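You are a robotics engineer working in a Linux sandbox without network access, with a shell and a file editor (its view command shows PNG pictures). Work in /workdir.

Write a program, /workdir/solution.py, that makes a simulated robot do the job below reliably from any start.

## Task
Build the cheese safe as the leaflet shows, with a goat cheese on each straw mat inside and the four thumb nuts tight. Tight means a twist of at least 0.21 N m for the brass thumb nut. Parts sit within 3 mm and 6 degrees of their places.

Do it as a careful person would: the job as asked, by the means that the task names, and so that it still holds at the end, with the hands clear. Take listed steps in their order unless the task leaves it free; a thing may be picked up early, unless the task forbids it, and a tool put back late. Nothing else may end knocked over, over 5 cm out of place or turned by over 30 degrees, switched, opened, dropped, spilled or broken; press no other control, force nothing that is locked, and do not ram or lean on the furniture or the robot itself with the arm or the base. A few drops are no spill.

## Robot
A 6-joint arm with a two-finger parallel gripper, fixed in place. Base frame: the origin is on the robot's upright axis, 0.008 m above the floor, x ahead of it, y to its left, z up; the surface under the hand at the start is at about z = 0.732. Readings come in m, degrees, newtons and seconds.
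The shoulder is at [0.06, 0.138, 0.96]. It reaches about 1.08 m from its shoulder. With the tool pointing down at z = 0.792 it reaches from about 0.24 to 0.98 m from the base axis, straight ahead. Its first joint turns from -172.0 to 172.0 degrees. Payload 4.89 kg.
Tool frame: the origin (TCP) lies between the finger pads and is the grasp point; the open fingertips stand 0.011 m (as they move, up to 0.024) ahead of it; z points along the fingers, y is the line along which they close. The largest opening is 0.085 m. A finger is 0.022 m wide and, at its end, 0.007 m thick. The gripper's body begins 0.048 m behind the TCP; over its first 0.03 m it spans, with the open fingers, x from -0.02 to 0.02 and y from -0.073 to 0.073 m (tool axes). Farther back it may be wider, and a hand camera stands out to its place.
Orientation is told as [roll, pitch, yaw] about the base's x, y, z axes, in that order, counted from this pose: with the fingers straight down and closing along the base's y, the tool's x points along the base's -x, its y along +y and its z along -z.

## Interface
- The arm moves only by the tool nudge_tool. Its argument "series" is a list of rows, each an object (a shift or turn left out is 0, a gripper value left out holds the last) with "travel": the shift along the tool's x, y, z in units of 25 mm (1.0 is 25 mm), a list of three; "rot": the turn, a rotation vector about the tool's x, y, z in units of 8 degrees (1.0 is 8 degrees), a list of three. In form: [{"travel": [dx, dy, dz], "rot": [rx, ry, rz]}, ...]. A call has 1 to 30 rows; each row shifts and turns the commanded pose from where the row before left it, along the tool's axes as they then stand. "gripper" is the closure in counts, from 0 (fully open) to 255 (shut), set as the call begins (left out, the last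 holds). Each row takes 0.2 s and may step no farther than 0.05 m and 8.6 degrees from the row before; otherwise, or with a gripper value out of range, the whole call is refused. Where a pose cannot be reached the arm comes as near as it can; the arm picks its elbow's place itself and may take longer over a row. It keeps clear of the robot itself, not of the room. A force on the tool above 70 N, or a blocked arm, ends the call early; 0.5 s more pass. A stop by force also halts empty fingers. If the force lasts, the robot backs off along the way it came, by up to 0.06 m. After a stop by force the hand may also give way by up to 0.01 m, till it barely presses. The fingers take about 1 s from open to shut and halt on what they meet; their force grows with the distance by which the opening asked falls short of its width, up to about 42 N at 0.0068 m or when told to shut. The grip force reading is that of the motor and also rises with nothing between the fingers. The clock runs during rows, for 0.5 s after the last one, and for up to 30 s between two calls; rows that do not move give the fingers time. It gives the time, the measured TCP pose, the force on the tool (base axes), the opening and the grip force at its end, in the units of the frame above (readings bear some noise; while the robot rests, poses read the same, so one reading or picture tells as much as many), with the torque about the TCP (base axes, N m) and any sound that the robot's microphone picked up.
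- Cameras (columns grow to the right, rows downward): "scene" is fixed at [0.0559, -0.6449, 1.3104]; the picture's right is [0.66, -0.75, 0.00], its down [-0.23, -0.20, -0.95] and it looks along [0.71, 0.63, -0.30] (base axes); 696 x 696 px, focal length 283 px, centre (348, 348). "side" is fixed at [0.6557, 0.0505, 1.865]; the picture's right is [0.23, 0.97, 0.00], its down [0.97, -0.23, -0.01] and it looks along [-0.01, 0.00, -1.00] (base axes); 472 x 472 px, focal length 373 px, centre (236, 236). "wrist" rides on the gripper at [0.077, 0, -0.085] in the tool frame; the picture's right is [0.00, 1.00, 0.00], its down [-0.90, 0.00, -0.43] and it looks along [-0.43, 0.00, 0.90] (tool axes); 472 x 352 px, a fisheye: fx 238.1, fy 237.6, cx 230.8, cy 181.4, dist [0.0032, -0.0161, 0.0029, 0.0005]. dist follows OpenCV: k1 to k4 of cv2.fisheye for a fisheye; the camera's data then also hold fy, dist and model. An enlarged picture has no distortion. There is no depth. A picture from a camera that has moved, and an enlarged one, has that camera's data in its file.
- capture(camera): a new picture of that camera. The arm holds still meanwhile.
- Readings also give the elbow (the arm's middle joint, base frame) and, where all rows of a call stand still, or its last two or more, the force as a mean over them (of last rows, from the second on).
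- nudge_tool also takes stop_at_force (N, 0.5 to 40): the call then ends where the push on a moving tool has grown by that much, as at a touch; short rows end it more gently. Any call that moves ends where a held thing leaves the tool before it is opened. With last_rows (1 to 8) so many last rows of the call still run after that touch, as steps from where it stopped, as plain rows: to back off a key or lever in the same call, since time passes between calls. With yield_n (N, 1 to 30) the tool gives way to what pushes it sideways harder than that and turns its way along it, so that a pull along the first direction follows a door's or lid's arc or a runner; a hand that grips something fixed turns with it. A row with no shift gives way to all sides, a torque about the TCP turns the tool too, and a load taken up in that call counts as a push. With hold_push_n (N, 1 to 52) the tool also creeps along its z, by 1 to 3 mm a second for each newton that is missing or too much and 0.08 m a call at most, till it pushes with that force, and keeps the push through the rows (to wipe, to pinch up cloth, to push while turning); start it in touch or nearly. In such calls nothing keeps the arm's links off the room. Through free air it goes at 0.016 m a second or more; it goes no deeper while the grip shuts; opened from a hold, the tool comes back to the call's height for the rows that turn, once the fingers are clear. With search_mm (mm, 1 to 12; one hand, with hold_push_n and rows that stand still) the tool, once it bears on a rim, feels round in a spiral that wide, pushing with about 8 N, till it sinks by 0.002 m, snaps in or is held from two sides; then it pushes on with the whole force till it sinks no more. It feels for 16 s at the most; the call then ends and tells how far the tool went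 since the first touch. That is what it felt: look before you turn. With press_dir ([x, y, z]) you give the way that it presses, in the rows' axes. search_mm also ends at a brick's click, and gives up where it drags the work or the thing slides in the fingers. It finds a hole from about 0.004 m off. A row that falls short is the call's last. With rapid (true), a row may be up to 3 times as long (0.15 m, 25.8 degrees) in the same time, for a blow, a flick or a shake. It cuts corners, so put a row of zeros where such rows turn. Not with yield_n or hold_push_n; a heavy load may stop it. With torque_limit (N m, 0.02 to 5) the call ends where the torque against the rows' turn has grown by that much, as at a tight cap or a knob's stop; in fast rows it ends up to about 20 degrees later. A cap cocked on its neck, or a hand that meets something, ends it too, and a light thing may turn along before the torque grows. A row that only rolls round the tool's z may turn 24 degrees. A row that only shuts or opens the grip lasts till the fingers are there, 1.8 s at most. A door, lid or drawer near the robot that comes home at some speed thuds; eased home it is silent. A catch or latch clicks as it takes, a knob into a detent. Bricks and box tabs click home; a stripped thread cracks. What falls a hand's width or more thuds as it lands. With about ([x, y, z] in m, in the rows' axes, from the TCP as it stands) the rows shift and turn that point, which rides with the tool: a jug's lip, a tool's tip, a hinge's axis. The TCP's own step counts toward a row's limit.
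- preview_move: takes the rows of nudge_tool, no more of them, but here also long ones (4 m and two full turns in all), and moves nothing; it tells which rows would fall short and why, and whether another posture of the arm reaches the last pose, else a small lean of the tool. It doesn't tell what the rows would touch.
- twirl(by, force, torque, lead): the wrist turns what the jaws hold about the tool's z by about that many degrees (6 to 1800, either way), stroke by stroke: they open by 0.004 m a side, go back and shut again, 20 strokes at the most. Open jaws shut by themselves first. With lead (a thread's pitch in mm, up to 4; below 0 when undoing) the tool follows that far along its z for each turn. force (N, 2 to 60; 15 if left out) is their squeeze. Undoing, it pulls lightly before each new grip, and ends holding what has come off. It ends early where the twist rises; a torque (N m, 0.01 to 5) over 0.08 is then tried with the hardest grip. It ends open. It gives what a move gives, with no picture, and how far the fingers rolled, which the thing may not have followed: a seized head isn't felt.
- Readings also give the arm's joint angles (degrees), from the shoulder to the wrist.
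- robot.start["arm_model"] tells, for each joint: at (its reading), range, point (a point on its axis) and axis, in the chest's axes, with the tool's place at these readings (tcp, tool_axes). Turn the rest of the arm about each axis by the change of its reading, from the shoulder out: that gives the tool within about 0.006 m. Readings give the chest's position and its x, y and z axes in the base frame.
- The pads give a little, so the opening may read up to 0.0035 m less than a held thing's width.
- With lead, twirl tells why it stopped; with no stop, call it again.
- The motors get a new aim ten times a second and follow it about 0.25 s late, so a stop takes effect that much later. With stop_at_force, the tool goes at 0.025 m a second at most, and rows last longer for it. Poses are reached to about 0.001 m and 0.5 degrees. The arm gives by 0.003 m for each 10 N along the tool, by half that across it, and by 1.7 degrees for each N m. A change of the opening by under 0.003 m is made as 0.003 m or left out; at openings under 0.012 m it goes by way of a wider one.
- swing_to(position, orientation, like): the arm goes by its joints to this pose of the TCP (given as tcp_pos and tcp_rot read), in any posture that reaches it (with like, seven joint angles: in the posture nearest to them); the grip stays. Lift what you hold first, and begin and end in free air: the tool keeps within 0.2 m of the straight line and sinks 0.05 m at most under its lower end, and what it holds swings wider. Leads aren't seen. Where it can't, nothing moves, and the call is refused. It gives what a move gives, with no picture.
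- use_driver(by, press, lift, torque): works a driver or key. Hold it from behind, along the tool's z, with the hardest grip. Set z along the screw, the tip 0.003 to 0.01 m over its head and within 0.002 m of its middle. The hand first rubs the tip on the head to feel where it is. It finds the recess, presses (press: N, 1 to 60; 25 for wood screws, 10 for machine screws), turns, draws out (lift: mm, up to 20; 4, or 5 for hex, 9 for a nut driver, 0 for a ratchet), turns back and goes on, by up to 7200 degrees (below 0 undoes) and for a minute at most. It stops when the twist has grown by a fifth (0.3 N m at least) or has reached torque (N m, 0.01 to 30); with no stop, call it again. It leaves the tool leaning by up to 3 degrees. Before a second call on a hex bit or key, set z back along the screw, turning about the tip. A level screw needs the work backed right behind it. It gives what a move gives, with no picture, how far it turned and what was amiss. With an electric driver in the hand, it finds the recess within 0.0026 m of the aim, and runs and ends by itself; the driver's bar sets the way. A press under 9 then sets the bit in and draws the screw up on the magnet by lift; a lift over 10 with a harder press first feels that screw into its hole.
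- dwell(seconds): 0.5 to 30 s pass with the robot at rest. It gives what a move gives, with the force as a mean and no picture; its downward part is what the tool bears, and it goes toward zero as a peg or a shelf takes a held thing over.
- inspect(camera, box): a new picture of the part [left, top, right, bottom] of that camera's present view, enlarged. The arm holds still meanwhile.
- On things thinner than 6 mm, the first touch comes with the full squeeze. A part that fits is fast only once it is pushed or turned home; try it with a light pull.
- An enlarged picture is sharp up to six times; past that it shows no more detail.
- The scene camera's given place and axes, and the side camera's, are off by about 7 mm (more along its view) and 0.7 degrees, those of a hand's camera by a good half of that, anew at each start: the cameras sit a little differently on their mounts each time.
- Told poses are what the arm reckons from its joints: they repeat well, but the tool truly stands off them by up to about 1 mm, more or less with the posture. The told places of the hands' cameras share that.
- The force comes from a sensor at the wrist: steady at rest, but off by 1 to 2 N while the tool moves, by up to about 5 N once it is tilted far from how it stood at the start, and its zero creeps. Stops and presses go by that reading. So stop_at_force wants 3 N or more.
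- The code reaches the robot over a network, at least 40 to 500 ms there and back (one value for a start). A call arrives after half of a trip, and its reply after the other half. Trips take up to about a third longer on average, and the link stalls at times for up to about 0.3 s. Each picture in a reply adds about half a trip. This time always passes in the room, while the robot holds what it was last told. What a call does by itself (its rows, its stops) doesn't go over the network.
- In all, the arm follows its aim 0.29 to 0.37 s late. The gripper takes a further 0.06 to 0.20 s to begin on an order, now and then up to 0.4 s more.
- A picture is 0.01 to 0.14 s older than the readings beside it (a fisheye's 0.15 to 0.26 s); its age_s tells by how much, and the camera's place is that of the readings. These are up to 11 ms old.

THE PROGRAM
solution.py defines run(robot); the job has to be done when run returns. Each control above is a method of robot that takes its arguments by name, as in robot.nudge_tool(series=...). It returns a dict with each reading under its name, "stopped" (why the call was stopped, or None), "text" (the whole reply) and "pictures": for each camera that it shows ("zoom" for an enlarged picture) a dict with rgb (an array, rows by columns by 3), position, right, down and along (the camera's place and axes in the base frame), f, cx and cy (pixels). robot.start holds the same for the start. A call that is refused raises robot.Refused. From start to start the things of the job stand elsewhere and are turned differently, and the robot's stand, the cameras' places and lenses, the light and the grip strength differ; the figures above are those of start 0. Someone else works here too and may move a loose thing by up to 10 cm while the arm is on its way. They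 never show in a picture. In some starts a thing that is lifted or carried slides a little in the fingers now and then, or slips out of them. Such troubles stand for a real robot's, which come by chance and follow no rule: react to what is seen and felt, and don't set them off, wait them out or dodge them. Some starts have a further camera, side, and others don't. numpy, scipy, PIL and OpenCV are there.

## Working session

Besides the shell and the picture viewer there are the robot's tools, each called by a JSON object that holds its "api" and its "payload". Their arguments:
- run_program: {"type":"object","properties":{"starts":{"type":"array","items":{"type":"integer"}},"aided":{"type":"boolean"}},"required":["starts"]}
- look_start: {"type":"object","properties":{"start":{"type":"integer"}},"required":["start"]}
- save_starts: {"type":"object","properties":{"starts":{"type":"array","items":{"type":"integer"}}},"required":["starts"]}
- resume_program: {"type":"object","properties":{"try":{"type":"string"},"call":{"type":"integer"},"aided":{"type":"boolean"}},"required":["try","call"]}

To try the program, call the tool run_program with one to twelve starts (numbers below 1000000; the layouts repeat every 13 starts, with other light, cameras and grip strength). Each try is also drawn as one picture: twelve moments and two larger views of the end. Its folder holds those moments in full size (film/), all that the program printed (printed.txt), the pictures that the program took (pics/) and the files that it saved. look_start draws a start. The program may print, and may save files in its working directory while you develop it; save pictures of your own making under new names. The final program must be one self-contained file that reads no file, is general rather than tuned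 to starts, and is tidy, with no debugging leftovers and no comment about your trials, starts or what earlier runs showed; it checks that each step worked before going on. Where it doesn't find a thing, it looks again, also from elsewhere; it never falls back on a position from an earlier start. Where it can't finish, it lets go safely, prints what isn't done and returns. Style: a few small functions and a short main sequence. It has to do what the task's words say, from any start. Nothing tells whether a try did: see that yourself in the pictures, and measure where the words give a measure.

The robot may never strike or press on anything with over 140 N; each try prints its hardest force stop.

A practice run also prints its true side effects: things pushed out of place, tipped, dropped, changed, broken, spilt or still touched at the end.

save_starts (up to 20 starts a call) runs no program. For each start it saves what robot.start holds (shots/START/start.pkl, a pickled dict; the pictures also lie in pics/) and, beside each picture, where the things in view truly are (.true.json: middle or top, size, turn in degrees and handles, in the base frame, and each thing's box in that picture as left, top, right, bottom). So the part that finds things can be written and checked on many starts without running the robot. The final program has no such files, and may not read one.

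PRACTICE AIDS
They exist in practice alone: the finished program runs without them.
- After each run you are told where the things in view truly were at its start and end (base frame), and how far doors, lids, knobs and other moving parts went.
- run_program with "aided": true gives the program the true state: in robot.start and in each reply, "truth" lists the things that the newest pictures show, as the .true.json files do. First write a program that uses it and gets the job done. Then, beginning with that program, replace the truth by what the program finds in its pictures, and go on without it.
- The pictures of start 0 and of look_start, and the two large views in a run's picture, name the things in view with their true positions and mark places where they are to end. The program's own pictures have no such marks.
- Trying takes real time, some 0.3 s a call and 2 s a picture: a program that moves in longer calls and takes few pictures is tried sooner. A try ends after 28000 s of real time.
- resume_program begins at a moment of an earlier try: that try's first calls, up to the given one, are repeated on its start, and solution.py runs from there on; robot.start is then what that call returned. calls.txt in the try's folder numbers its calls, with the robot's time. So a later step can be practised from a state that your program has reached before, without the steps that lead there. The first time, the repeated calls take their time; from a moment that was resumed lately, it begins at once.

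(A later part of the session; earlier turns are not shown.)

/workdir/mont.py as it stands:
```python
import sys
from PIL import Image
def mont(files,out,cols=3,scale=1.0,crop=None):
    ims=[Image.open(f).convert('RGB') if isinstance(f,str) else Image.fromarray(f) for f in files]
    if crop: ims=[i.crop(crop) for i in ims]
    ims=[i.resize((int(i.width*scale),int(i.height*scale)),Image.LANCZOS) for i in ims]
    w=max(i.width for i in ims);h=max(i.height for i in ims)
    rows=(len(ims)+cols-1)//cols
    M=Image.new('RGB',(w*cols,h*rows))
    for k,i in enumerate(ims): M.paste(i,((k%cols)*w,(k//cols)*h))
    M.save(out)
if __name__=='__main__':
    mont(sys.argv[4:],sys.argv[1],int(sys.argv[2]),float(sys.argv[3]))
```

```bash
cd /workdir && cat src/c_camera.py src/d_spot.py
```

```text
# ---------------------------------------------------------------- the camera

class View:
    """One enlarged picture, with the hand as it stood."""

    def __init__(self, picture, mount, tool, opening):
        self.rgb = picture["rgb"].astype(np.float32)
        self.focal = picture["f"]
        self.centre = np.array([picture["cx"], picture["cy"]]) - 0.5
        self.told = camera_frame(picture)
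        self.pose = self.told @ mount
        self.tool, self.opening = tool, opening
        self.clear = np.pad(np.ones(np.array(self.rgb.shape[:2]) - 8, np.uint8), 4)

    def project(self, points):
        local = (points - self.pose[:3, 3]) @ self.pose[:3, :3]
        return self.focal * local[..., :2] / np.maximum(local[..., 2:], 1e-3) + self.centre

    def cover(self, corners):
        """Leaves out what a box hides."""
        hull = cv2.convexHull(self.project(corners).clip(-2e4, 2e4).astype(np.int32))
        cv2.polylines(cv2.fillConvexPoly(self.clear, hull, 0), [hull], True, 0, 16)

    def shows(self, points):
        """Which points lie in the picture and not behind the hand."""
        pixels = self.project(points).clip(0, np.array(self.clear.shape[::-1]) - 1).astype(int)
        seen = self.clear[pixels[..., 1], pixels[..., 0]] > 0
        eye, local = apply(inv(self.tool), self.pose[:3, 3]), apply(inv(self.tool), points)
        tip, pad = fingertip(self.opening) + 0.001, self.opening / 2 + 0.001
        for x, inner, outer, end in ((0.011, pad, pad + 0.012, tip), (0.0, pad, pad + 0.012, tip),
                                     (-0.011, pad - 0.002, pad + 0.012, tip),
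                                     (0.018, pad, 0.075, tip - 0.036), (0.03, 0.0, 0.075, -0.046)):
            share = (eye[0] - x) / np.maximum(eye[0] - local[..., 0], 1e-6)
            _, y, z = np.moveaxis(eye + share[..., None] * (local - eye), -1, 0)
            seen &= ~((share < 1) & (abs(y) >= inner) & (abs(y) < outer) & (z < end))
        return seen

    def sample(self, pixels):
        return cv2.remap(self.rgb, pixels.astype(np.float32), None, cv2.INTER_LINEAR,
                         borderMode=cv2.BORDER_REPLICATE)

    def edges_near(self, points, tangents, reach):
        """Seeks an edge across each tangent: gives its pixel, its normal and its strength."""
        pixels = self.project(points)
        along = unit(self.project(points + 1e-4 * tangents) - pixels)
        normal = np.c_[-along[:, 1], along[:, 0]]
        steps = np.arange(-reach - 1, reach + 1.01, 0.5)
        lanes = pixels[:, None] + steps[:, None] * normal[:, None]
        profile = np.mean([self.sample(lanes + k * along[:, None]) for k in (-1.5, 0, 1.5)], 0)
        slope = 2 * norm(ndimage.gaussian_filter1d(profile, 1.6, 1, 1, mode="nearest"), axis=2)
        before, at, after = slope[:, :-2], slope[:, 1:-1], slope[:, 2:]
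        peaks = at * ((at >= before) & (at > after))
        best = np.argmax(np.sqrt(peaks) * np.exp(-0.5 * (steps[1:-1] / reach) ** 2), axis=1)
        pick = np.arange(len(best)), best
        fine = 0.25 * (before - after)[pick] / np.minimum((before - 2 * at + after)[pick], -1e-6)
        offset = steps[best + 1] + np.clip(fine, -0.25, 0.25)
        return pixels + offset[:, None] * normal, normal, peaks[pick]


def camera_frame(picture):
    pose = frame(*picture["position"])
    axes = np.c_[picture["right"], picture["down"], picture["along"]]
    pose[:3, :3] = Rotation.from_matrix(axes).as_matrix()
    return pose


class Camera:
    """The wrist camera, with the error of its mount and the length of a kit millimetre."""

    def __init__(self, arm):
        self.arm = arm
        self.lens = arm.robot.start["pictures"]["wrist"]
        self.on_tool = inv(arm.pose) @ camera_frame(self.lens)
        self.mount = np.eye(4)
        self.mm = 0.001

    def snap(self, point, radius):
        """An enlarged picture of a ball of space."""
        x, y, z = apply(inv(self.arm.pose @ self.on_tool @ self.mount), point)
        lens = self.lens
        middle = lens["f"] * np.arctan2(np.hypot(x, y), z) * unit(np.array([x, y]))
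        size = np.array(lens["rgb"].shape[1::-1])
        middle = np.clip(middle + [lens["cx"], lens["cy"]], 0, size)
        half = max(35.0, lens["f"] * np.arctan(radius / norm([x, y, z])))
        box = np.clip([middle - half, middle + half], 0, size).astype(int).ravel().tolist()
        picture = self.arm.robot.inspect(camera="wrist", box=box)["pictures"]["zoom"]
        return View(picture, self.mount, self.arm.pose, self.arm.opening)

    def stance(self, point, distance, roll=0.0, ahead=5.0, aside=0.0, axis=-UP):
        """A tool pose that shows a point so many degrees ahead of and beside the tool's axis."""
        ray = unit(np.array([-np.tan(np.radians(ahead)), np.tan(np.radians(aside)), 1.0]))
        back = self.on_tool[:3, 3] + distance * ray
        return within_reach(tool_pose(point, axis, roll) @ frame(*-back), np.asarray(point))

    def fit(self, views, outline, pose, spread, reach=4.0, axes=None):
        """Fits an outline to the views. Gives its pose and the share of it that lies on edges.

        spread tells how far off the pose may be along (mm) and about (degrees) the given
        axes, or its own.
        Seven more values free the kit's size (percent) and the camera's mount, which are kept.
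        reach (mm) is how far from the outline edges are sought at first.
        """
        units = np.r_[[1e-3] * 3, [np.pi / 180] * 3, 0.01, [1e-3] * 3, [np.pi / 180] * 3]
        scale = np.diag(units)[:, :len(spread)] * spread
        values = np.zeros(len(spread))
        axes = pose if axes is None else axes
        local = inv(axes) @ pose

        def state(v):
            x = scale @ v
            return (axes @ twist(x[:3], x[3:6]) @ local, self.mm * (1 + x[6]),
                    self.mount @ twist(x[7:10], x[10:]))

        for share in (1.0, 0.7, 0.5, 0.3, 0.15, 0.0, 0.0):
            states = [state(values + d) for d in np.r_[1e-3 * np.eye(len(values)), [0 * values]]]
            found = [edge_errors(view, outline, states, share * reach / 1000) for view in views]
            errors, slopes, strength, widths = (np.concatenate(part) for part in zip(*found))
            change = np.zeros(len(values))
            for _ in range(6):
                left = errors + slopes @ change
                weight = np.clip(strength / 12 - 0.2, 0, 1) / (widths ** 2 / 9 + left ** 2)
                weighted = slopes.T * weight
                change = -np.linalg.solve(weighted @ slopes + np.eye(len(values)),
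                                          weighted @ errors + values)
            values += change
        pose, self.mm, self.mount = state(values)
        on_edge = (abs(left) < 0.6 * widths) & (strength > 3.5)
        return pose, on_edge.sum() / max(len(on_edge), 20 * len(views))

    def best_fit(self, views, outline, guesses, *options, enough=0.82):
        """Fits from one guess after another until the fit is good. Gives the best."""
        best = None, -1.0
        for guess in guesses:
            best = max(best, self.fit(views, outline, guess, *options), key=lambda fit: fit[1])
            if best[1] > enough:
                break
        return best


def edge_errors(view, outline, states, reach):
    """How many pixels the outline is off the edges in the last state, and how that changes
    toward each other state; also the edges' strengths and the width that was searched."""
    pose, mm, mount = states[-1]
    view.pose = view.told @ mount
    edges = outline(apply(inv(pose), view.pose[:3, 3]) / mm)
    points = apply(pose, edges[:, :3] * mm)
    width = max(2.0, max(reach, 0.0005) * view.focal / gap(view.pose, pose))
    found, normal, strength = view.edges_near(points, edges[:, 3:] @ pose[:3, :3].T, width)
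    errors = []
    for pose, mm, mount in states:
        view.pose = view.told @ mount
        errors.append(((view.project(apply(pose, edges[:, :3] * mm)) - found) * normal).sum(1))
    seen = view.shows(points)
    errors = np.array(errors)[:, seen]
    return errors[-1], (errors[:-1] - errors[-1]).T * 1e3, strength[seen], np.full(seen.sum(), width)


# ---------------------------------------------------------------- finding things in a picture

def slopes_from_above(view, points, tint):
    """Which way a view grows lighter in a tint, at each point of a level grid."""
    shade = view.sample(view.project(points)) @ np.float32(tint)
    slope = np.dstack([ndimage.gaussian_filter(shade, 1.0, order) for order in ((0, 1), (1, 0))])
    return slope / (norm(slope, axis=2, keepdims=True) + 4) * view.shows(points)[..., None]


def stamp(edges, yaw):
    """The slopes that an outline (in pixels) makes when it is turned by so many degrees."""
    turn = frame(yaw=yaw)
    half = int(norm(edges[:, :2], axis=1).max()) + 2
    columns, rows, _ = np.rint(apply(turn, edges[:, :3]) + half).astype(int).T
    image = np.zeros((2 * half + 1, 2 * half + 1, 2), np.float32)
    np.add.at(image, (rows, columns), apply(turn, np.cross(UP, edges[:, 3:]))[:, :2] / len(edges))
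    return image


def weakest_side(slopes, edges, pose):
    """How well the slopes agree with the worst of the four sides of an outline, up to 1."""
    columns, rows, _ = apply(pose, edges[:, :3]).T
    found = [ndimage.map_coordinates(slopes[..., k], [rows, columns], order=1) for k in (0, 1)]
    agreement = (pose[:2, :3] @ np.cross(UP, edges[:, 3:]).T * found).sum(0)
    weights = np.maximum(0, np.c_[edges[:, 3:5], -edges[:, 3:5]])
    return (agreement @ weights / weights.sum(0)).min()


def likenesses(view, kind, centre, radius, mm):
    """Level poses round a centre at which a view looks like the top of a kind of part."""
    pixel = 5.0 if kind is SLATE else 1.0 + kind.size[1] // 50
    edges = kind.outline(1e3 * UP) / ([pixel] * 3 + [1] * 3)
    steps = np.arange(-radius, radius, pixel * mm)
    points = centre + np.dstack(np.meshgrid(steps, steps, [0.0]))
    slopes = slopes_from_above(view, points + np.median(edges[:, 2]) * pixel * mm * UP, kind.tint)
    yaws = np.arange(0, kind.symmetry, 260 * pixel / kind.size[0]) if kind.symmetry > 30 else [0]
    score, best = np.zeros((2, len(steps), len(steps)), np.float32)
    for yaw in yaws:
        fits = sum(cv2.filter2D(slopes[..., k], -1, stamp(edges, yaw)[..., k],
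                                borderType=cv2.BORDER_CONSTANT) for k in (0, 1))
        best[fits > score] = yaw
        score = np.maximum(score, fits)
    for row, column in np.argwhere((score == ndimage.maximum_filter(score, 21)) & (score > 0.45)):
        yaw = best[row, column]
        likeness = weakest_side(slopes, edges, frame(column, row, yaw=yaw))
        if likeness > 0.45:
            yield frame(*points[row, column], yaw=yaw), likeness


# ---------------------------------------------------------------- finding a part that has fallen

FACE_DOWN = Rotation.create_group("O")


def grain(view, blur):
    """The way that edges run near each pixel, as a complex number of twice their angle."""
    down, right = (ndimage.gaussian_filter(view.rgb, (1, 1, 0), order)
                   for order in ((1, 0, 0), (0, 1, 0)))
    ways = ((down - 1j * right) ** 2).sum(2)
    ways = ndimage.gaussian_filter(ways / (abs(ways) + 40), blur)
    return ways / (abs(ways) + 0.4 / (1 + blur / 2)) * view.clear


def agreement(view, ways, outline, poses, mm):
    """How well an outline follows a view's grain in each of many poses that are turned alike."""
    edges = outline(apply(inv(poses[0]), view.pose[:3, 3]) / mm)
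    edges = edges[np.linspace(0, len(edges) - 1, 36).astype(int)] * mm
    starts, ends = (view.project(points @ poses[:, :3, :3].swapaxes(1, 2) + poses[:, None, :3, 3])
                    for points in (edges[:, :3], edges[:, :3] + edges[:, 3:]))
    pixels = np.rint(starts).clip(0, np.array(ways.shape[::-1]) - 1).astype(int)
    return (ways[pixels[..., 1], pixels[..., 0]] * (unit(ends - starts) @ [1, -1j]) ** 2).real.mean(1)


def resting_poses(kind, centre, mm, chance, count=300):
    """Random poses, all turned alike, in which a part might rest round a point of the table."""
    turn = Rotation.random(random_state=chance)
    if chance.random() < 0.5:
        turn = Rotation.from_euler("z", chance.uniform(0, 7)) * FACE_DOWN[chance.integers(24)]
    pose, size = twist(centre, turn.as_rotvec()), np.array(kind.size) * mm
    if pose[2, 2] < 0 and not kind.flip:
        pose = pose @ frame(roll=180)
    pose = raised(pose @ frame(z=size[2] / 2), abs(pose[2, :3]) @ size / 2.2)
    poses = np.tile(pose, (count, 1, 1))
    poses[1:, :2, 3] += chance.normal(0, 0.09, (count - 1, 2))
    poses[:, 2, 3] += chance.choice([0, 0, SLAB, SLAB + ROOF_TOP], count) * mm
    poses[:, 2, 3] += chance.exponential(size.max() / 8, count)
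    return poses


def jostled(kind, pose, reach, mm, chance, count=60):
    """The pose, and random ones in which the part's edges lie about so far from there."""
    size = np.array(kind.size) * mm
    levers = np.sqrt(size @ size - size ** 2) / 2.5
    shifts, turns = chance.normal(0, reach, (2, count, 3)) * np.linspace([0], [1], count)
    steps = np.tile(np.eye(4), (count, 1, 1))
    steps[:, :3, 3], steps[:, :3, :3] = shifts, Rotation.from_rotvec(turns / levers).as_matrix()
    return pose @ frame(z=-size[2] / 2) @ steps @ frame(z=size[2] / 2)


def fallen_parts(views, kind, centre, known, mm):
    """The likeliest places of a part that lies anyhow round a centre and is not a known one.

    Many random poses climb toward the views' edges, which are blurred less and less."""
    chance, ranges = np.random.default_rng(0), ranger(known, mm)
    pixel = norm(views[0].pose[:3, 3] - centre) / views[0].focal

    def best_of(poses):
        scores = np.mean([agreement(view, ways, kind.outline, poses, mm)
                          for view, ways in zip(views, grains)], axis=0)
        middles = poses[:, :3, 3] - kind.size[2] * mm / 2 * poses[:, :3, 2]
        scores[(ranges(middles) < 0.004).any(0)] = 0
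        return scores.max(), poses[scores.argmax()]

    batches = (resting_poses(kind, centre, mm, chance) for _ in range(1500))
    for keep, share in zip(np.geomspace(300, 20, 20), np.geomspace(1.0, 0.12, 20)):
        reach = share * 0.0006 * np.sqrt(max(kind.size))
        grains = [grain(view, reach / pixel) for view in views]
        best = sorted(map(best_of, batches), key=lambda found: -found[0])[:int(keep)]
        batches = [jostled(kind, pose, 1.3 * reach, mm, chance) for _, pose in best]
    parts = []
    for part in (Part(kind, pose, astray=True) for score, pose in best if score > 0.3):
        if all(norm(part.middle(mm) - other.middle(mm)) > 0.02 for other in parts):
            parts.append(part)
    LOG('  fallen', kind.name, ['%.2f' % score for score, _ in best[::4]], [_f(p.pose) for p in parts[:3]])
    return parts[:3]
```

```bash
cd /workdir && cat src/e_bench.py; cat src/x_slip.py src/x_cfg.py src/z_dev.py build.sh; cat rec.py
```

```text
# ---------------------------------------------------------------- what stands where

WORK_AREA = np.array([0.65, 0.15, 0.755])
SURVEY = (0.1, -0.3), (-0.15, -0.3), (-0.15, 0.0), (0.1, 0.0), (0.1, 0.3), (-0.15, 0.3)
ALL_ROUND = ((0, 0, 0, 0), (90, 18, 0, 0), (90, -18, 0, 0), (0, 0, 0.2, 0.5), (0, 0, 0.65, 0),
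             (0, 0, 0.2, -0.5), (-90, -18, 0, 0), (-90, 18, 0, 0))

# How far off a pose may be before a fit, as Camera.fit takes it.
UNCALIBRATED = 8, 8, 15, 0.1, 0.1, 3, 5, 4, 4, 4, 0.5, 0.5, 0.5
SHIFTED = 4, 4, 0.01, 0.001, 0.001, 0.3
LEVEL = 4, 4, 1, 0.1, 0.1, 4
ANYHOW = 4, 4, 4, 4, 4, 4
IN_HAND = 0.15, 0.7, 3, 0.7, 4, 1
PICKED_UP = 1.5, 0.7, 3, 0.7, 4, 1


def same_spot(a, b, mm):
    return a.kind is b.kind and norm((a.middle(mm) - b.middle(mm))[:2]) < 0.02


def level_motion(before, after):
    """The level shift and turn that take the places of some poses to those of others."""
    a, b = (np.array([complex(*pose[:2, 3]) for pose in poses]) for poses in (before, after))
    yaw = np.angle(np.vdot(a - a.mean(), b - b.mean()), deg=True)
    return frame(b.mean().real, b.mean().imag, yaw=yaw) @ frame(-a.mean().real, -a.mean().imag)


class Bench:
    """Looks at the table and keeps track of the base and of the loose and the fitted parts."""

    def __init__(self, arm):
        self.arm, self.camera = arm, Camera(arm)
        self.base = frame(*WORK_AREA)
        self.laid_out = []  # the parts as they were first seen
        self.loose = []
        self.done = []      # the seats that are filled
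        self.held = None    # a Part, with its pose in the tool's frame
        self.failed_grips = []
        self.awkward = []   # a part for each try to take one that came to nothing

    @property
    def mm(self):
        return self.camera.mm

    def on_base(self, x, y, z, yaw=0.0):
        return self.base @ frame(*np.array([x, y, z]) * self.mm, yaw=yaw)

    def table(self):
        return self.on_base(0, 0, -SLAB)[2, 3]

    def radius(self, kind):
        """How much of the room a close picture of a part should take in."""
        return 0.6 * max(kind.size[:2] if kind is ROD else kind.size) * self.mm + 0.015

    def on_the_work(self, part):
        """Whether a loose part lies on the base or leans over it."""
        points = np.r_[part.corners(self.mm), [part.middle(self.mm)]]
        over = abs(apply(inv(self.base), points))[:, :2] < np.array(BASE.size[:2]) * self.mm / 2
        return part.astray and over.all(1).any()

    def fitted(self):
        return [Part(seat.kind, self.on_base(*seat.place)) for seat in self.done]

    def obstacles(self):
        parts, slot_top = self.loose + self.fitted(), SLOT.size[2] - RACK_FLOOR - PANEL_HEIGHT
        return (parts + [Part(BASE, self.base)]
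                + [Part(ROD, self.on_base(*rod, ROD_TOP)) for rod in RODS]
                + [Part(HANDLE, raised(part.pose, HANDLE.size[2] * self.mm))
                   for part in self.fitted() if part.kind is ROOF]
                + [Part(SLOT, raised(part.pose, slot_top * self.mm))
                   for part in self.laid_out if part.kind in PANELS])

    def ranges(self, but=None):
        return ranger([thing for thing in self.obstacles() if thing is not but], self.mm)

    def tries(self, part):
        return sum(same_spot(part, other, self.mm) for other in self.awkward)

    def free_height(self, poses=(FINGERS_DOWN,)):
        """The height from which the hand and its load pass over everything, turned as in poses."""
        load, hang = self.held.corners(self.mm) if self.held else np.zeros((1, 3)), 0.0
        for pose in poses:
            centres, radii = arm_balls(pose, self.arm.opening)
            hang = max(hang, *(radii + pose[2, 3] - centres[:, 2]),
                       *(0.1 * norm(load[:, :2], axis=1) - load @ pose[2, :3]))
        return max(thing.top(self.mm) for thing in self.obstacles()) + 0.022 + hang

    def travel(self, goal):
        self.arm.travel(goal, self.free_height(way_between(self.arm.pose, goal, 12)))

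    def headroom(self, point):
        """How near the camera may come to a point from above."""
        return self.free_height() - self.camera.on_tool[2, 3] - point[2]

    def hover(self, point, distance):
        """Brings the camera as nearly above a point as the arm allows."""
        distance = max(distance, self.headroom(point))
        now = np.clip(posture(self.arm.pose)[1], -150, 150)
        stances = {roll: self.camera.stance(point, distance, roll, ahead=0)
                   for roll in (now, 0, -90, 90, -150, 150)}
        self.travel(stances[min(stances, key=lambda r: lean_of(stances[r]) + abs(r - now) / 100)])

    def views_round(self, point, distance, radius):
        """Pictures of a ball of space from three sides and from above."""
        distance, views = max(distance, self.headroom(point) + 0.03), []
        out = unit((point - SHOULDER) * [1, 1, 0]) * (1 if norm(point[:2]) > 0.58 else -1)
        for lean_out, lean_left in ((0.0, 0.4), (0.4, 0.0), (0.0, -0.4), (-0.1, 0.0)):
            axis = unit(lean_out * out + lean_left * np.cross(UP, out) - UP)
            self.travel(self.camera.stance(point, distance / -axis[2], axis=axis))
            views.append(self.camera.snap(point, radius))
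        return views

    def spot(self, view, kind, centre, radius):
        """The parts of a kind that a view shows with their tops at about the centre's height."""
        for guess, likeness in likenesses(view, kind, centre, radius, self.mm):
            pose, quality = self.camera.fit([view], kind.outline, guess, LEVEL)
            LOG('   spot', kind.name, _f(pose), '%.2f %.2f' % (likeness, quality))
            if likeness > 0.6 if kind is SLATE else quality > max(0.66, 0.48 / likeness):
                yield Part(kind, pose)

    def scan(self, point, radius, kinds):
        """Takes a picture and brings the list of the upright parts round a point up to date."""
        view = self.camera.snap(point, radius)
        others = self.fitted() + [part for part in self.loose if part.astray]
        for kind in kinds:
            top = self.table() + (kind.floor + kind.size[2]) * self.mm
            found = [part for part in self.spot(view, kind, np.r_[point[:2], top], 1.2 * radius)
                     if not any(same_spot(part, other, self.mm) for other in others)]
            self.loose = found + [
                part for part in self.loose if part.kind is not kind or part.astray or
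                (norm(part.pose[:2, 3] - point[:2]) > 0.2 * radius
                 and not any(same_spot(part, other, self.mm) for other in found))]

    def survey(self, kinds, spread=1.0):
        for ahead, left in SURVEY:
            point = self.base[:3, 3] + [spread * ahead, spread * left, 0.0]
            self.travel(self.camera.stance(point, 0.42, ahead=10))
            self.scan(point, 0.22, kinds)

    def examine(self, part):
        """Measures a part that lies anyhow, from all round. Tells whether it is really there."""
        kind, middle = part.kind, part.middle(self.mm)
        views = self.views_round(middle, 0.2 + self.radius(kind), self.radius(kind))
        for view, thing in product(views, self.obstacles()):
            if thing.top(self.mm) > part.top(self.mm) + 0.04:
                view.cover(thing.corners(self.mm))
        guesses = [part.pose @ frame(yaw=yaw) for yaw in range(0, 360, 90 if kind is POST else 360)]
        guesses += [
            frame(*middle, pitch=tilt, yaw=yaw) @ frame(z=kind.size[2] * self.mm / 2)
            for tilt in (0, 20, 45, 90, 180) for yaw in range(0, 360 if tilt % 180 else 1, 30)
            if kind.symmetry == ROUND]
        pose, _ = self.camera.best_fit(views, kind.outline, guesses, ANYHOW, enough=1.0)
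        part.pose, quality = self.camera.fit(views, kind.outline, pose, ANYHOW, 2)
        LOG(' examine', kind.name, _f(part.pose), '%.2f' % quality, TRUE(kind, part.pose))
        return quality > 0.62

    def search(self, kind, point):
        """Looks round a point for parts of a kind that lie anyhow, and lists them as loose."""
        centre = np.r_[point[:2], self.table()]
        views = self.views_round(centre + 0.04 * UP, 0.42, 0.2)
        known = [part for part in self.loose + self.fitted() if part.kind is kind]
        for part in fallen_parts(views, kind, centre, known, self.mm):
            part.pose, quality = self.camera.fit(views, kind.outline, part.pose, ANYHOW)
            LOG('  candidate', _f(part.pose), '%.2f' % quality)
            self.loose.append(part)
            if (quality < 0.58 or not self.examine(part)
                    or any(same_spot(part, other, self.mm) for other in known)):
                self.loose.remove(part)
            else:
                known.append(part)

    def find(self, kind):
        """A loose part of a kind, freshly seen. Looks ever more widely if none is known."""
        looks = [partial(self.survey, [kind])]
        looks += [partial(self.search, kind, self.base[:2, 3] + [ahead, spread * left])
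                  for spread in (1, 1.8) for ahead, left in SURVEY if left or spread == 1]
        for _ in range(len(looks) + 8):
            known = [part for part in self.loose if part.kind is kind]
            if known:
                part = min(known, key=lambda part: (
                    self.tries(part), not part.astray, norm(part.pose[:3, 3])))
                if part := self.see_again(part):
                    return part
            elif looks:
                looks.pop(0)()
        raise Lost(f"no loose {kind.name} is to be seen")

    def see_again(self, part):
        """The part, if it is still where it was last seen."""
        kind, point = part.kind, part.pose[:3, 3]
        if not part.astray:
            self.hover(point, 0.215 + 0.6 * kind.size[0] * self.mm)
            self.scan(point, 0.12 + 0.3 * kind.size[0] * self.mm, {kind, POST})
            return next((seen for seen in self.loose if same_spot(seen, part, self.mm)), None)
        if self.examine(part):
            return part
        self.loose.remove(part)
        return self.search(kind, point)

    def find_base(self):
        """Finds roughly where the bare base is."""
        for ahead, left in ((0.0, 0.0),) + SURVEY:
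            point = self.base[:3, 3] + [ahead, left, 0.0]
            self.travel(self.camera.stance(point, 0.5, ahead=12))
            view = self.camera.snap(point, 0.4)
            guesses = [guess for size in (0.9, 0.95, 1.0, 1.05, 1.1)
                       for guess in likenesses(view, BASE, point, 0.45, size * self.mm)]
            pose, likeness = max(guesses, key=lambda guess: guess[1], default=(None, 0.0))
            if likeness > 0.6:
                return pose
        raise Lost("the base is not to be seen")

    def measure_base(self):
        """Views the base from all round, for its pose, the kit's size and the camera's mount."""
        for _ in range(3):
            self.base = base = self.find_base()
            middle, views = base[:3, 3], []
            out = unit((middle - SHOULDER) * [1, 1, 0])
            for roll, aside, lean_out, lean_left in ALL_ROUND:
                axis = unit(lean_out * out + lean_left * np.cross(UP, out) - UP)
                self.travel(self.camera.stance(middle, 0.29 / -axis[2], roll, 8, aside, axis))
                views.append(self.camera.snap(middle + 0.03 * UP, 0.14))
            for reach in (16, 4):
                base, quality = self.camera.fit(views, base_outline, base, UNCALIBRATED, reach)
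            LOG('base', _f(base), quality, self.camera.mm, _f(self.camera.mount))
            if quality > 0.84:
                self.base = base
                return
            self.camera.mount, self.camera.mm = np.eye(4), 0.001
        raise Lost("the base could not be measured")

    def sight(self, kind, guess):
        """Measures a part that should be at a pose, from straight above."""
        radius = 0.6 * kind.size[0] * self.mm + 0.015
        self.hover(guess[:3, 3], 0.1 + 1.5 * radius)
        reach = min(2.5, kind.size[0] / 6)
        shifts = sorted(product(0.0015 * reach * np.arange(-2, 3), repeat=2), key=norm)
        pose, quality = self.camera.best_fit(
            [self.camera.snap(guess[:3, 3], radius)], kind.outline,
            [guess @ frame(*shift) for shift in shifts], ANYHOW if kind is ROOF else LEVEL, reach)
        LOG(' sight', kind.name, _f(inv(guess) @ pose), '%.2f' % quality, TRUE(kind, pose))
        return pose, quality

    def track_base(self, corners):
        """Brings the base's pose up to date by the tips of some of its rods."""
        for _ in range(3):
            tips = [self.on_base(*RODS[k], ROD_TOP) for k in corners]
            seen, qualities = zip(*[self.sight(ROD, tip) for tip in tips])
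            if min(qualities) > 0.66:
                self.base = level_motion(tips, seen) @ self.base
                LOG(' track', _f(self.base))
                return
            self.seek_base()
        raise Trouble("the rods are not to be seen")

    def seek_base(self):
        """Finds the base anew, with whatever is built on it, in case it has been moved."""
        centre = self.on_base(0, 0, -SLAB)[:3, 3]
        views = self.views_round(centre, 0.45, 0.22)
        guesses = [self.base]
        for part in fallen_parts(views, BASE, centre, [], self.mm):
            moved = inv(self.base) @ part.pose
            guesses.append(self.base @ frame(*moved[:2, 3], yaw=(yaw_of(moved) + 90) % 180 - 90))
        self.base, quality = self.camera.best_fit(views, BASE.outline, guesses, (4, 4, 0.01, 0.001, 0.001, 4), 6)
        LOG(' seek base', _f(self.base), quality)

    def measure_held(self):
        """Measures how the held part sits in the fingers, in which it may have slid or swung.
        Tells whether it was seen there."""
        kind, tool, corners = self.held.kind, self.arm.pose, self.held.corners(self.mm)
        ends = corners[[np.argmax(corners @ [1, side, side]) for side in (1, -1)]]
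        views = [self.camera.snap(point, 0.045)
                 for point in apply(tool, 0.7 * ends + 0.3 * corners.mean(0))]
        plumb = tool @ frame(pitch=np.degrees(np.arctan2(-tool[2, 0], -tool[2, 2])))
        slips = sorted(product((0, -5, 5), (0, 4, -4, 9, 14, 20), (0, -4, 4, -9, 9)),
                       key=lambda slip: abs(np.array(slip)) @ [5, 1, 1])
        expected = inv(plumb) @ tool @ self.held.pose
        guesses = [plumb @ frame(x / 1000, 0, z / 1000, pitch=pitch) @ expected
                   for x, z, pitch in slips]
        spread = PICKED_UP if self.held.astray else IN_HAND
        pose, quality = self.camera.best_fit(views, kind.outline, guesses, spread, 3, plumb)
        LOG(' in hand', _f(inv(tool) @ pose @ inv(self.held.pose)), '%.2f' % quality)
        if quality > 0.6:
            self.held.pose = inv(tool) @ pose
        return quality > 0.6


# practice only: lets a part go at a random moment of a carry to its seat
_rng=None;_carry=carry;_count={}
def carry(bench,pose):
    global _rng
    arm=bench.arm;robot=arm.robot
    _rng=_rng or np.random.default_rng(int(robot.start['pictures']['wrist']['rgb'].sum())+_SEED)
    if _sys._getframe(1).f_code.co_name!='seat_part': return _carry(bench,pose)
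    n=_count[len(bench.done)]=_count.get(len(bench.done),-1)+1
    if _rng.random()>_P.get(bench.held.kind.name,0)-n: return _carry(bench,pose)
    arm.move(raised(arm.pose, 0.025), step=0.008)
    goal=within_reach(pose @ inv(bench.held.pose));h=bench.free_height(way_between(arm.pose, goal, 12))
    way=[arm.pose]+[within_reach(raised(p, max(0.0, h - p[2, 3]))) for p in (arm.pose, goal)]+[goal]
    rows=[row for a, b in zip(way, way[1:]) for row in rows_between(a, b, 0.04) + [{}]]+[{}]
    k=int(_rng.integers(3,min(len(rows)-1,30)))
    arm.note(robot.nudge_tool(series=rows[:k]))
    arm.note(robot.nudge_tool(series=rows[k:k+2],gripper=int(255*(1-(arm.opening+0.008)/MAX_OPENING))))
    LOG('PRACTICE DROP',bench.held.kind.name,k,len(rows))
    raise Dropped('practice')
_SEED=0;_P={'post':1}
SEATS=SEATS[2:6]


import pickle as _pk, time as _time, traceback as _tb
_TN={'cheese':'round goat cheese','post':'grooved post','short panel':'short mesh panel','long panel':'long mesh panel','roof':'cheese safe roof','thumb nut':'brass thumb nut','base':'cheese safe base'}
_R=None;_L=None
def LOG(*a):
    print('%d/%.0f'%(_R.n,_R.t),*a,file=_L,flush=True)
def TRUE(kind,pose):
    T=[t for t in (_R.truth or []) if t['name']==_TN.get(kind.name)]
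    if not T: return ''
    t=min(T,key=lambda t:norm(pose[:3,3]-t['centre']))
    return 'TRUE %s yaw %s tilt %s z %s'%(t['centre'],t['yaw'],t['tilt'],t['foot_top_z'])
def WHERE(bench,goal):
    arm=bench.arm;k=bench.held.kind;f=frame(z=-k.size[2]*bench.camera.mm)
    return '%s F%s M%s %s'%(_f(inv(goal@f)@arm.pose@bench.held.pose@f),np.round(arm.force@goal[:3,:3],1),np.round(arm.moment@goal[:3,:3],2),TRUE(k,arm.pose@bench.held.pose))
class _Rec:
    def __init__(s,robot):
        s._r=robot;s.start=robot.start;s.Refused=robot.Refused;s.log=[('start',{},s.strip(robot.start))];s.n=0;s.truth=robot.start.get('truth');s.t=0
    def strip(s,r):
        r=dict(r);r['pictures']={k:{a:b for a,b in v.items() if a!='rgb'} for k,v in r.get('pictures',{}).items()};return r
    def __getattr__(s,name):
        def call(**kw):
            r=getattr(s._r,name)(**kw);s.n+=1
            s.log.append((name,kw,s.strip(r)));s.truth=r.get('truth');s.t=r.get('t',s.t)
            if name=='inspect': cv2.imwrite('z%03d.jpg'%s.n,r['pictures']['zoom']['rgb'][...,::-1],[cv2.IMWRITE_JPEG_QUALITY,96,cv2.IMWRITE_JPEG_SAMPLING_FACTOR,cv2.IMWRITE_JPEG_SAMPLING_FACTOR_444])
            extra=[l for l in r['text'].split('\n') if l.split(':')[0] not in('t','tcp_pos','tcp_rot','force','moment','grip_width','gripper_force','joint angles','elbow','chest position','chest axes') and 'of its own' not in l and 'mean' not in l[:30] and 'joints allow' not in l]
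            if (extra or r['stopped']) and name!='twirl': LOG('      [%s]'%name,'STOP' if r['stopped'] else '',[e.replace("the force on the tool changed by as much as was asked; the commanded pose now lies on the row's line, as far along as the tool got",'force') for e in extra])
            return r
        return call
def _f(p):
    e=Rotation.from_matrix(p[:3,:3]).as_euler('xyz',degrees=True)
    return '(%.2f %.2f %.2f | %.2f %.2f %.2f)'%(*(p[:3,3]*1e3),*e)
_run=run
def run(robot):
    global _R,_L
    _R=_Rec(robot);_L=open('dev.txt','w')
    try: _run(_R)
    except Exception: LOG(_tb.format_exc());raise
    finally: _pk.dump(_R.log,open('log.pkl','wb'))
import sys as _sys
_fit=Camera.fit;_FITS=[]
def _fit2(self,views,outline,pose,spread,reach=4.0,axes=None):
    out=_fit(self,views,outline,pose,spread,reach,axes)
    _R.log.append(('fit',dict(who=_sys._getframe(2 if _sys._getframe(1).f_code.co_name=='best_fit' else 1).f_code.co_name,n=_R.n,views=[(v.n,np.packbits(v.clear),v.tool,v.opening) for v in views],outline=getattr(outline,'__name__',None) or (outline.func.__name__,outline.args),pose=pose,spread=spread,reach=reach,axes=axes,out=out,mm=self.mm,mount=self.mount),{}))
    return out
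Camera.fit=_fit2
_vi=View.__init__
def _vi2(self,*a):
    _vi(self,*a);self.n=_R.n
View.__init__=_vi2
_plan=plan_grip
def plan_grip(bench,part,seat):
    _R.log.append(('fit',dict(who='plan',n=_R.n,state=_state(bench),part=bench.loose.index(part),seat=_ALL.index(seat),mm=bench.mm),{}))
    t=_time.process_time()
    try: return _plan(bench,part,seat)
    finally:
        if _time.process_time()-t>3: LOG('  planning took %.0f s'%(_time.process_time()-t))
def _state(b):
    P=lambda L:[(p.kind.name,p.pose,p.astray) for p in L]
    return dict(base=b.base,mm=b.mm,mount=b.camera.mount,loose=P(b.loose),laid_out=P(b.laid_out),awkward=P(b.awkward),done=[_ALL.index(s) for s in b.done],failed=list(b.failed_grips))
#!/bin/bash
cd /workdir
if [ "$1" = final ]; then cat src/[a-g]_*.py | grep -v '^ *LOG(' > solution.py; else cat src/[a-h]_*.py "$@" src/z_dev.py > solution.py; fi
python3 -m py_compile solution.py && wc -l solution.py
import sys,re,glob
# compact story of runs: rec.py pattern [from to] ; -v for all lines
v='-v' in sys.argv;A=[a for a in sys.argv[1:] if a!='-v'];lo,hi=(int(A[1]),int(A[2])) if len(A)>2 else (0,1e9)
for f in sorted(glob.glob('/workdir/runs/%s/dev.txt'%A[0])):
    print('==',f.split('/')[-2]);last=''
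    for l in open(f):
        m=re.match(r'(\d+)/\d+ +(.*)',l)
        if not m: print(l.rstrip()[:150]);continue
        n,t=int(m[1]),m[2]
        if not lo<=n<=hi or t.startswith('spot'): continue
        if not v and not re.match(r'TROUBLE (?!practice)|examine|put|down False|plan \d\d\d|seek|PRACTICE|levered|Traceback',t) and not (t.startswith('plan') and last.startswith(('examine','put'))): continue
        if not v and t.startswith('examine') and last.startswith('examine') and t.split('TRUE')[-1]==last.split('TRUE')[-1]: continue
        last=t
        t=re.sub(r'\([^)]*\)',lambda g:re.sub(r'-?\d+\.\d+',lambda x:('%.1f'%float(x[0])) if v and abs(float(x[0]))<20 else '%d'%round(float(x[0])),g[0]).replace(' | ','|'),t)
        t=re.sub(r'; the commanded pose[^\']*| z \[.*|PRACTICE | M\[[^]]*\]','',t);t=re.sub(r'(?<=[\[ -])0\.(\d{1,3})(?=,|\] yaw)',lambda x:str(int(x[1].ljust(3,'0'))),t)
        print(n,re.sub(' +',' ',t)[:170])
```

```bash
cd /workdir && ls runs | tail -8; python3 rec.py '025*' | head -90; cat ovc.py off.py
```

```text
022_start10
022_start8
023_start10
024_start10
025_start11
025_start12
025_start2
025_start7
== 025_start11
46 DROP post 7 19
64 examine post (547 295 747|-90 0 173) 0.98 TRUE [554, 352, 748] yaw 173.0 tilt 90
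76 plan 82 (548 301 756|-180 -60 83) (-10 0 -1|150 0 -90) 27 False
120 DROP post 6 17
138 examine post (573 307 747|151 -90 -32) 0.96 TRUE [545, 357, 748] yaw -151.0 tilt 90
150 plan 85 (521 401 754|-179 -65 -62) (-9 0 -2|-155 0 90) 27 False
190 DROP post 5 34
208 examine post (707 312 847|0 0 -82) 1.00 TRUE [707, 312, 791] yaw -82.0 tilt 0
228 plan 3 (707 312 839|180 0 -82) (0 0 -8|180 0 0) 27 False
268 DROP post 15 22
286 examine post (791 219 766|-90 0 2) 0.93 TRUE [792, 163, 766] yaw -178.0 tilt 90
298 plan 89 (791 213 773|-180 -65 -88) (-9 0 -2|155 0 -90) 27 False
301 TROUBLE the arm was stopped on its way post (801 222 847|-172 -61 -94)
315 examine post (791 219 766|-115 90 -23) 0.94 TRUE [792, 163, 766] yaw -178.0 tilt 90
315 plan 207 (790 222 775|-180 -45 -89) (-4 0 8|-180 -45 -180) 27 (662 318 848|0 0 36)
320 down False (32 -7 -41|1 -3 1) [ 0.4 -1.6 6. ]
320 TROUBLE the fingers met something beside the post post (797 228 826|-177 -42 -90)
334 examine post (791 219 765|-66 90 26) 0.94 TRUE [792, 163, 766] yaw -178.0 tilt 90
334 plan 209 (791 222 774|180 45 92) (4 0 8|180 -45 0) 27 (662 318 848|0 0 -144)
339 down False (-33 5 -41|-1 2 1) [ 0.1 -2.4 7.6]
339 TROUBLE the fingers met something beside the post post (796 228 827|178 42 90)
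353 examine post (791 219 766|-111 90 -19) 0.93 TRUE [792, 163, 766] yaw -178.0 tilt 90
353 plan 216 (791 216 778|180 15 92) (6 0 11|-180 -75 0) 27 (662 318 848|0 0 -84)
358 down False (-4 0 -21|0 0 0) [-1. 0.1 1.7]
358 TROUBLE the fingers met something beside the post post (791 218 799|180 15 91)
372 examine post (790 219 766|-107 90 -15) 0.95 TRUE [792, 163, 766] yaw -178.0 tilt 90
372 plan 225 (790 224 784|-180 -30 -88) (-5 0 19|180 -60 180) 27 (662 318 848|0 0 36)
377 down False (15 0 -31|0 0 0) [-0.7 -0.7 2.6]
377 TROUBLE the fingers met something beside the post post (790 226 818|-180 -30 -88)
391 seek base (743 91 753|0 0 86) 0.8893805309734514
403 examine post (791 219 766|-90 0 2) 0.94 TRUE [792, 163, 766] yaw -178.0 tilt 90
403 plan 93 (791 214 772|-180 -70 -89) (-7 0 -3|160 0 -90) 27 False
406 TROUBLE the arm was stopped on its way post (801 222 847|-173 -65 -94)
420 examine post (791 219 765|-143 90 -51) 0.95 TRUE [792, 163, 766] yaw -178.0 tilt 90
420 plan 229 (791 216 778|-180 -15 -88) (-6 0 11|-180 -75 -180) 27 (662 318 848|0 0 -24)
425 down False (2 0 -7|0 0 0) [-0.1 -0.7 0.2]
425 TROUBLE the fingers met something beside the post post (790 216 785|-180 -15 -88)
439 examine post (791 219 766|-145 90 -53) 0.94 TRUE [792, 163, 766] yaw -178.0 tilt 90
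439 plan 225 (790 232 777|-180 -60 -88) (-3 0 16|-180 -30 -180) 27 (662 318 848|0 0 36)
442 TROUBLE the arm was stopped on its way post (799 236 854|-171 -59 -96)
456 examine post (791 219 765|-178 90 -86) 0.87 TRUE [792, 163, 766] yaw -178.0 tilt 90
456 plan 234 (793 135 780|180 -30 92) (-33 0 -2|120 0 -90) 27 (662 318 848|0 0 -54)
469 put (0 1 0|0 0 0) F[0.6 1. 1.5] TRUE [662, 318, 791] yaw -56.0 tilt 1
483 examine post (661 317 847|0 0 -56) 0.96 TRUE [661, 318, 791] yaw -56.0 tilt 0
483 plan 3 (661 317 839|180 0 -146) (0 0 -8|180 0 -90) 27 False
== 025_start12
46 DROP post 7 23
64 examine post (517 418 842|0 0 -169) 0.93 TRUE [518, 418, 786] yaw -170.0 tilt 0
76 plan 4 (518 418 835|-180 0 -169) (0 0 -7|180 0 0) 26 False
115 DROP post 4 21
133 examine post (569 392 731|-180 0 8) 0.98 TRUE [569, 392, 786] yaw -82.0 tilt 0
141 examine post (711 413 744|41 85 -21) 0.51 TRUE [619, 321, 805] yaw -83.0 tilt 0
153 examine post (569 392 731|180 0 8) 0.98 TRUE [569, 392, 786] yaw -82.0 tilt 0
153 plan 3 (569 392 835|180 0 98) (0 0 -7|-180 0 -180) 26 False
192 DROP post 9 21
210 examine post (589 372 744|90 0 22) 0.90 TRUE [568, 424, 744] yaw -161.0 tilt 90
222 plan 96 (549 471 751|-180 -65 -68) (-9 0 -2|180 25 0) 26 False
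262 DROP post 11 18
280 examine post (716 378 762|-137 90 -65) 0.94 TRUE [698, 326, 762] yaw 161.0 tilt 90
292 plan 208 (716 378 773|-180 -30 -109) (-5 0 10|-180 -60 -180) 26 (532 415 842|0 0 27)
297 down False (23 -4 -56|-2 -2 -2) [ 0. -0.5 4.8]
297 TROUBLE the fingers met something beside the post post (722 384 833|177 -28 -107)
311 examine post (716 378 762|-112 90 -41) 0.96 TRUE [698, 326, 762] yaw 161.0 tilt 90
311 plan 210 (716 378 773|180 30 71) (5 0 10|180 -60 0) 26 (532 415 842|0 0 -153)
316 down False (-24 4 -55|2 2 -1) [-0.5 0.1 3.3]
316 TROUBLE the fingers met something beside the post post (722 384 833|-178 28 73)
330 examine post (716 378 762|177 90 -112) 0.95 TRUE [698, 326, 762] yaw 161.0 tilt 90
330 plan 227 (681 274 778|-180 -15 71) (-6 0 15|105 0 -90) 26 (532 415 842|0 0 -153)
342 put (1 0 0|0 0 0) F[1.8 0.2 0.7] TRUE [531, 416, 787] yaw -152.0 tilt 1
356 examine post (532 415 842|0 0 -152) 0.95 TRUE [532, 415, 786] yaw -152.0 tilt 0
356 plan 2 (532 415 834|-180 0 -152) (0 0 -7|180 0 0) 26 False
== 025_start2
46 DROP post 6 17
64 examine post (286 546 756|69 90 9) 0.95 TRUE [259, 593, 756] yaw 30.0 tilt 90
76 plan 85 (235 635 764|-180 -60 -60) (-10 0 0|150 0 -90) 26 False
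115 DROP post 9 17
133 examine post (454 352 757|90 0 102) 0.95 TRUE [401, 341, 756] yaw -78.0 tilt 90
145 plan 214 (354 331 769|180 0 -168) (6 0 13|0 90 0) 26 (422 352 851|0 0 98)
158 put (0 0 -1|0 0 0) F[-2.4 -1. -0.9] TRUE [422, 354, 798] yaw 98.0 tilt 0
172 examine post (422 354 851|0 0 98) 0.95 TRUE [422, 354, 798] yaw 98.0 tilt 0
172 plan 2 (422 354 844|-180 0 -82) (0 0 -7|-180 0 -180) 26 False
211 DROP post 4 32
229 examine post (507 518 760|-96 27 84) 0.99 TRUE [561, 515, 766] yaw -83.0 tilt 85
241 plan 228 (582 521 782|153 8 -10) (35 0 7|-180 -75 0) 26 (407 536 851|0 0 -57)
244 TROUBLE the arm was stopped on its way post (588 544 857|156 7 -9)
289 examine post (511 524 753|146 77 -40) 0.38 TRUE [562, 524, 756] yaw -91.0 tilt 90
313 plan 243 (545 524 769|180 0 179) (36 0 13|180 -90 0) 26 (407 536 851|0 0 -57)
326 put (0 1 0|0 0 0) F[ 2.5 0.3 -0.7] TRUE [406, 538, 798] yaw 33.0 tilt 180
341 examine post (406 538 851|0 0 -57) 0.97 TRUE [406, 538, 798] yaw 33.0 tilt 180
# usage: ovc.py crop scale cols run:sel ...   (centre crops)
exec(open('off.py').read());load_src('a_arm','b_shapes','c_camera','d_spot')
from mont import mont
h,k,cols=int(sys.argv[1]),float(sys.argv[2]),int(sys.argv[3]);ims=[]
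for a in sys.argv[4:]:
    r,sel=a.split(':');run='runs/'+r;calls,FS=fits(run);sel=sel.split(',')
    for F in FS:
        if F['who'] in sel or str(F['n']) in sel:
            for v in views_of(run,calls,F):
                im=overlay(v,outline_of(F),F['out'][0],F['mm'],k);H,W=im.shape[:2];im=im[max(0,H//2-h):H//2+h,max(0,W//2-h):W//2+h].copy()
                cv2.putText(im,'%s %d %.2f'%(r[4:],v.n,F['out'][1]),(4,16),0,.5,(0,255,255),1);ims.append(im)
mont(ims[:24],'pics/m.png',cols,1)
import warnings;warnings.simplefilter("ignore")
import pickle,glob,json,sys,time
from PIL import Image
def load_src(*names):
    g={}
    exec(compile(''.join(open('/workdir/src/%s.py'%n).read() for n in names),'sol','exec'),globals())
def zooms(run):
    log=pickle.load(open(run+'/log.pkl','rb'));files=sorted(glob.glob(run+'/pics/*_zoom.png'),key=lambda f:int(f.split('/')[-1].split('_')[0]));out=[];k=0
    for n,(name,kw,r) in enumerate(log):
        if 'tcp_pos' in r: tool=frame(*r['tcp_pos'],*r['tcp_rot'])@FINGERS_DOWN;op=r['grip_width']
        if name=='inspect':
            p=dict(r['pictures']['zoom']);p['rgb']=np.array(Image.open(files[k]).convert('RGB'));k+=1
            out.append((p,tool,op))
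    return out
def truth(s): return json.load(open('/workdir/shots/%d/pics/000_side.true.json'%(s%13)))['things']
def _f(p):
    e=Rotation.from_matrix(p[:3,:3]).as_euler('xyz',degrees=True)
    return '(%.1f %.1f %.1f | %.1f %.1f %.1f)'%(*(p[:3,3]*1e3),*e)
TN={'cheese':'round goat cheese','post':'grooved post','short panel':'short mesh panel','long panel':'long mesh panel','roof':'cheese safe roof','thumb nut':'brass thumb nut','base':'cheese safe base'}
def fits(run):
    log=pickle.load(open(run+'/log.pkl','rb'));calls=[e for e in log if e[0]!='fit']
    return calls,[e[1] for e in log if e[0]=='fit']
def views_of(run,calls,F):
    V=[]
    for n,clear,tool,op in F['views']:
        p=dict(calls[n][2]['pictures']['zoom']);p['rgb']=np.array(Image.open(run+'/z%03d.jpg'%n).convert('RGB'))
        v=View(p,F['mount'],tool,op);v.clear=np.unpackbits(clear)[:v.clear.size].reshape(v.clear.shape);v.n=n;V.append(v)
    return V
def outline_of(F):
    o=F['outline'];return globals()[o] if isinstance(o,str) else partial(globals()[o[0]],*o[1])
def cam_of(F):
    cam=Camera.__new__(Camera);cam.mm=F['mm'];cam.mount=F['mount'];return cam
def overlay(v,outline,pose,mm,k=1,label=''):
    e=outline(apply(inv(pose),v.pose[:3,3])/mm);P=apply(pose,e[:,:3]*mm);px=v.project(P)
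    w=max(2,.0005*v.focal/gap(v.pose,pose));f,nr,st=v.edges_near(P,e[:,3:]@pose[:3,:3].T,w);ok=(abs(((px-f)*nr).sum(1))<.6*w)&(st>3.5);seen=v.shows(P)
    im=cv2.resize(v.rgb.astype(np.uint8),None,fx=k,fy=k,interpolation=cv2.INTER_CUBIC)
    for p,o,s in zip(px,ok,seen):
        if abs(p).max()<2000: cv2.circle(im,tuple(int(x) for x in np.rint(((p+.5)*k-.5)*16)),20,(0,0,255) if not s else (0,255,0) if o else (255,0,0),-1,cv2.LINE_AA,4)
    cv2.putText(im,'%d %s'%(v.n,label),(4,16),0,.55,(0,255,255),2)
    return im
def bench_of(S):
    K={k.name:k for k in globals().values() if isinstance(k,Kind)};b=Bench.__new__(Bench);b.camera=cam_of(S);b.base=S['base']
    for a in('loose','laid_out','awkward'): setattr(b,a,[Part(K[n],p,s) for n,p,s in S[a]])
    b.done=[SEATS[i] for i in S['done']];b.failed_grips=S['failed'];b.held=None;return b
```

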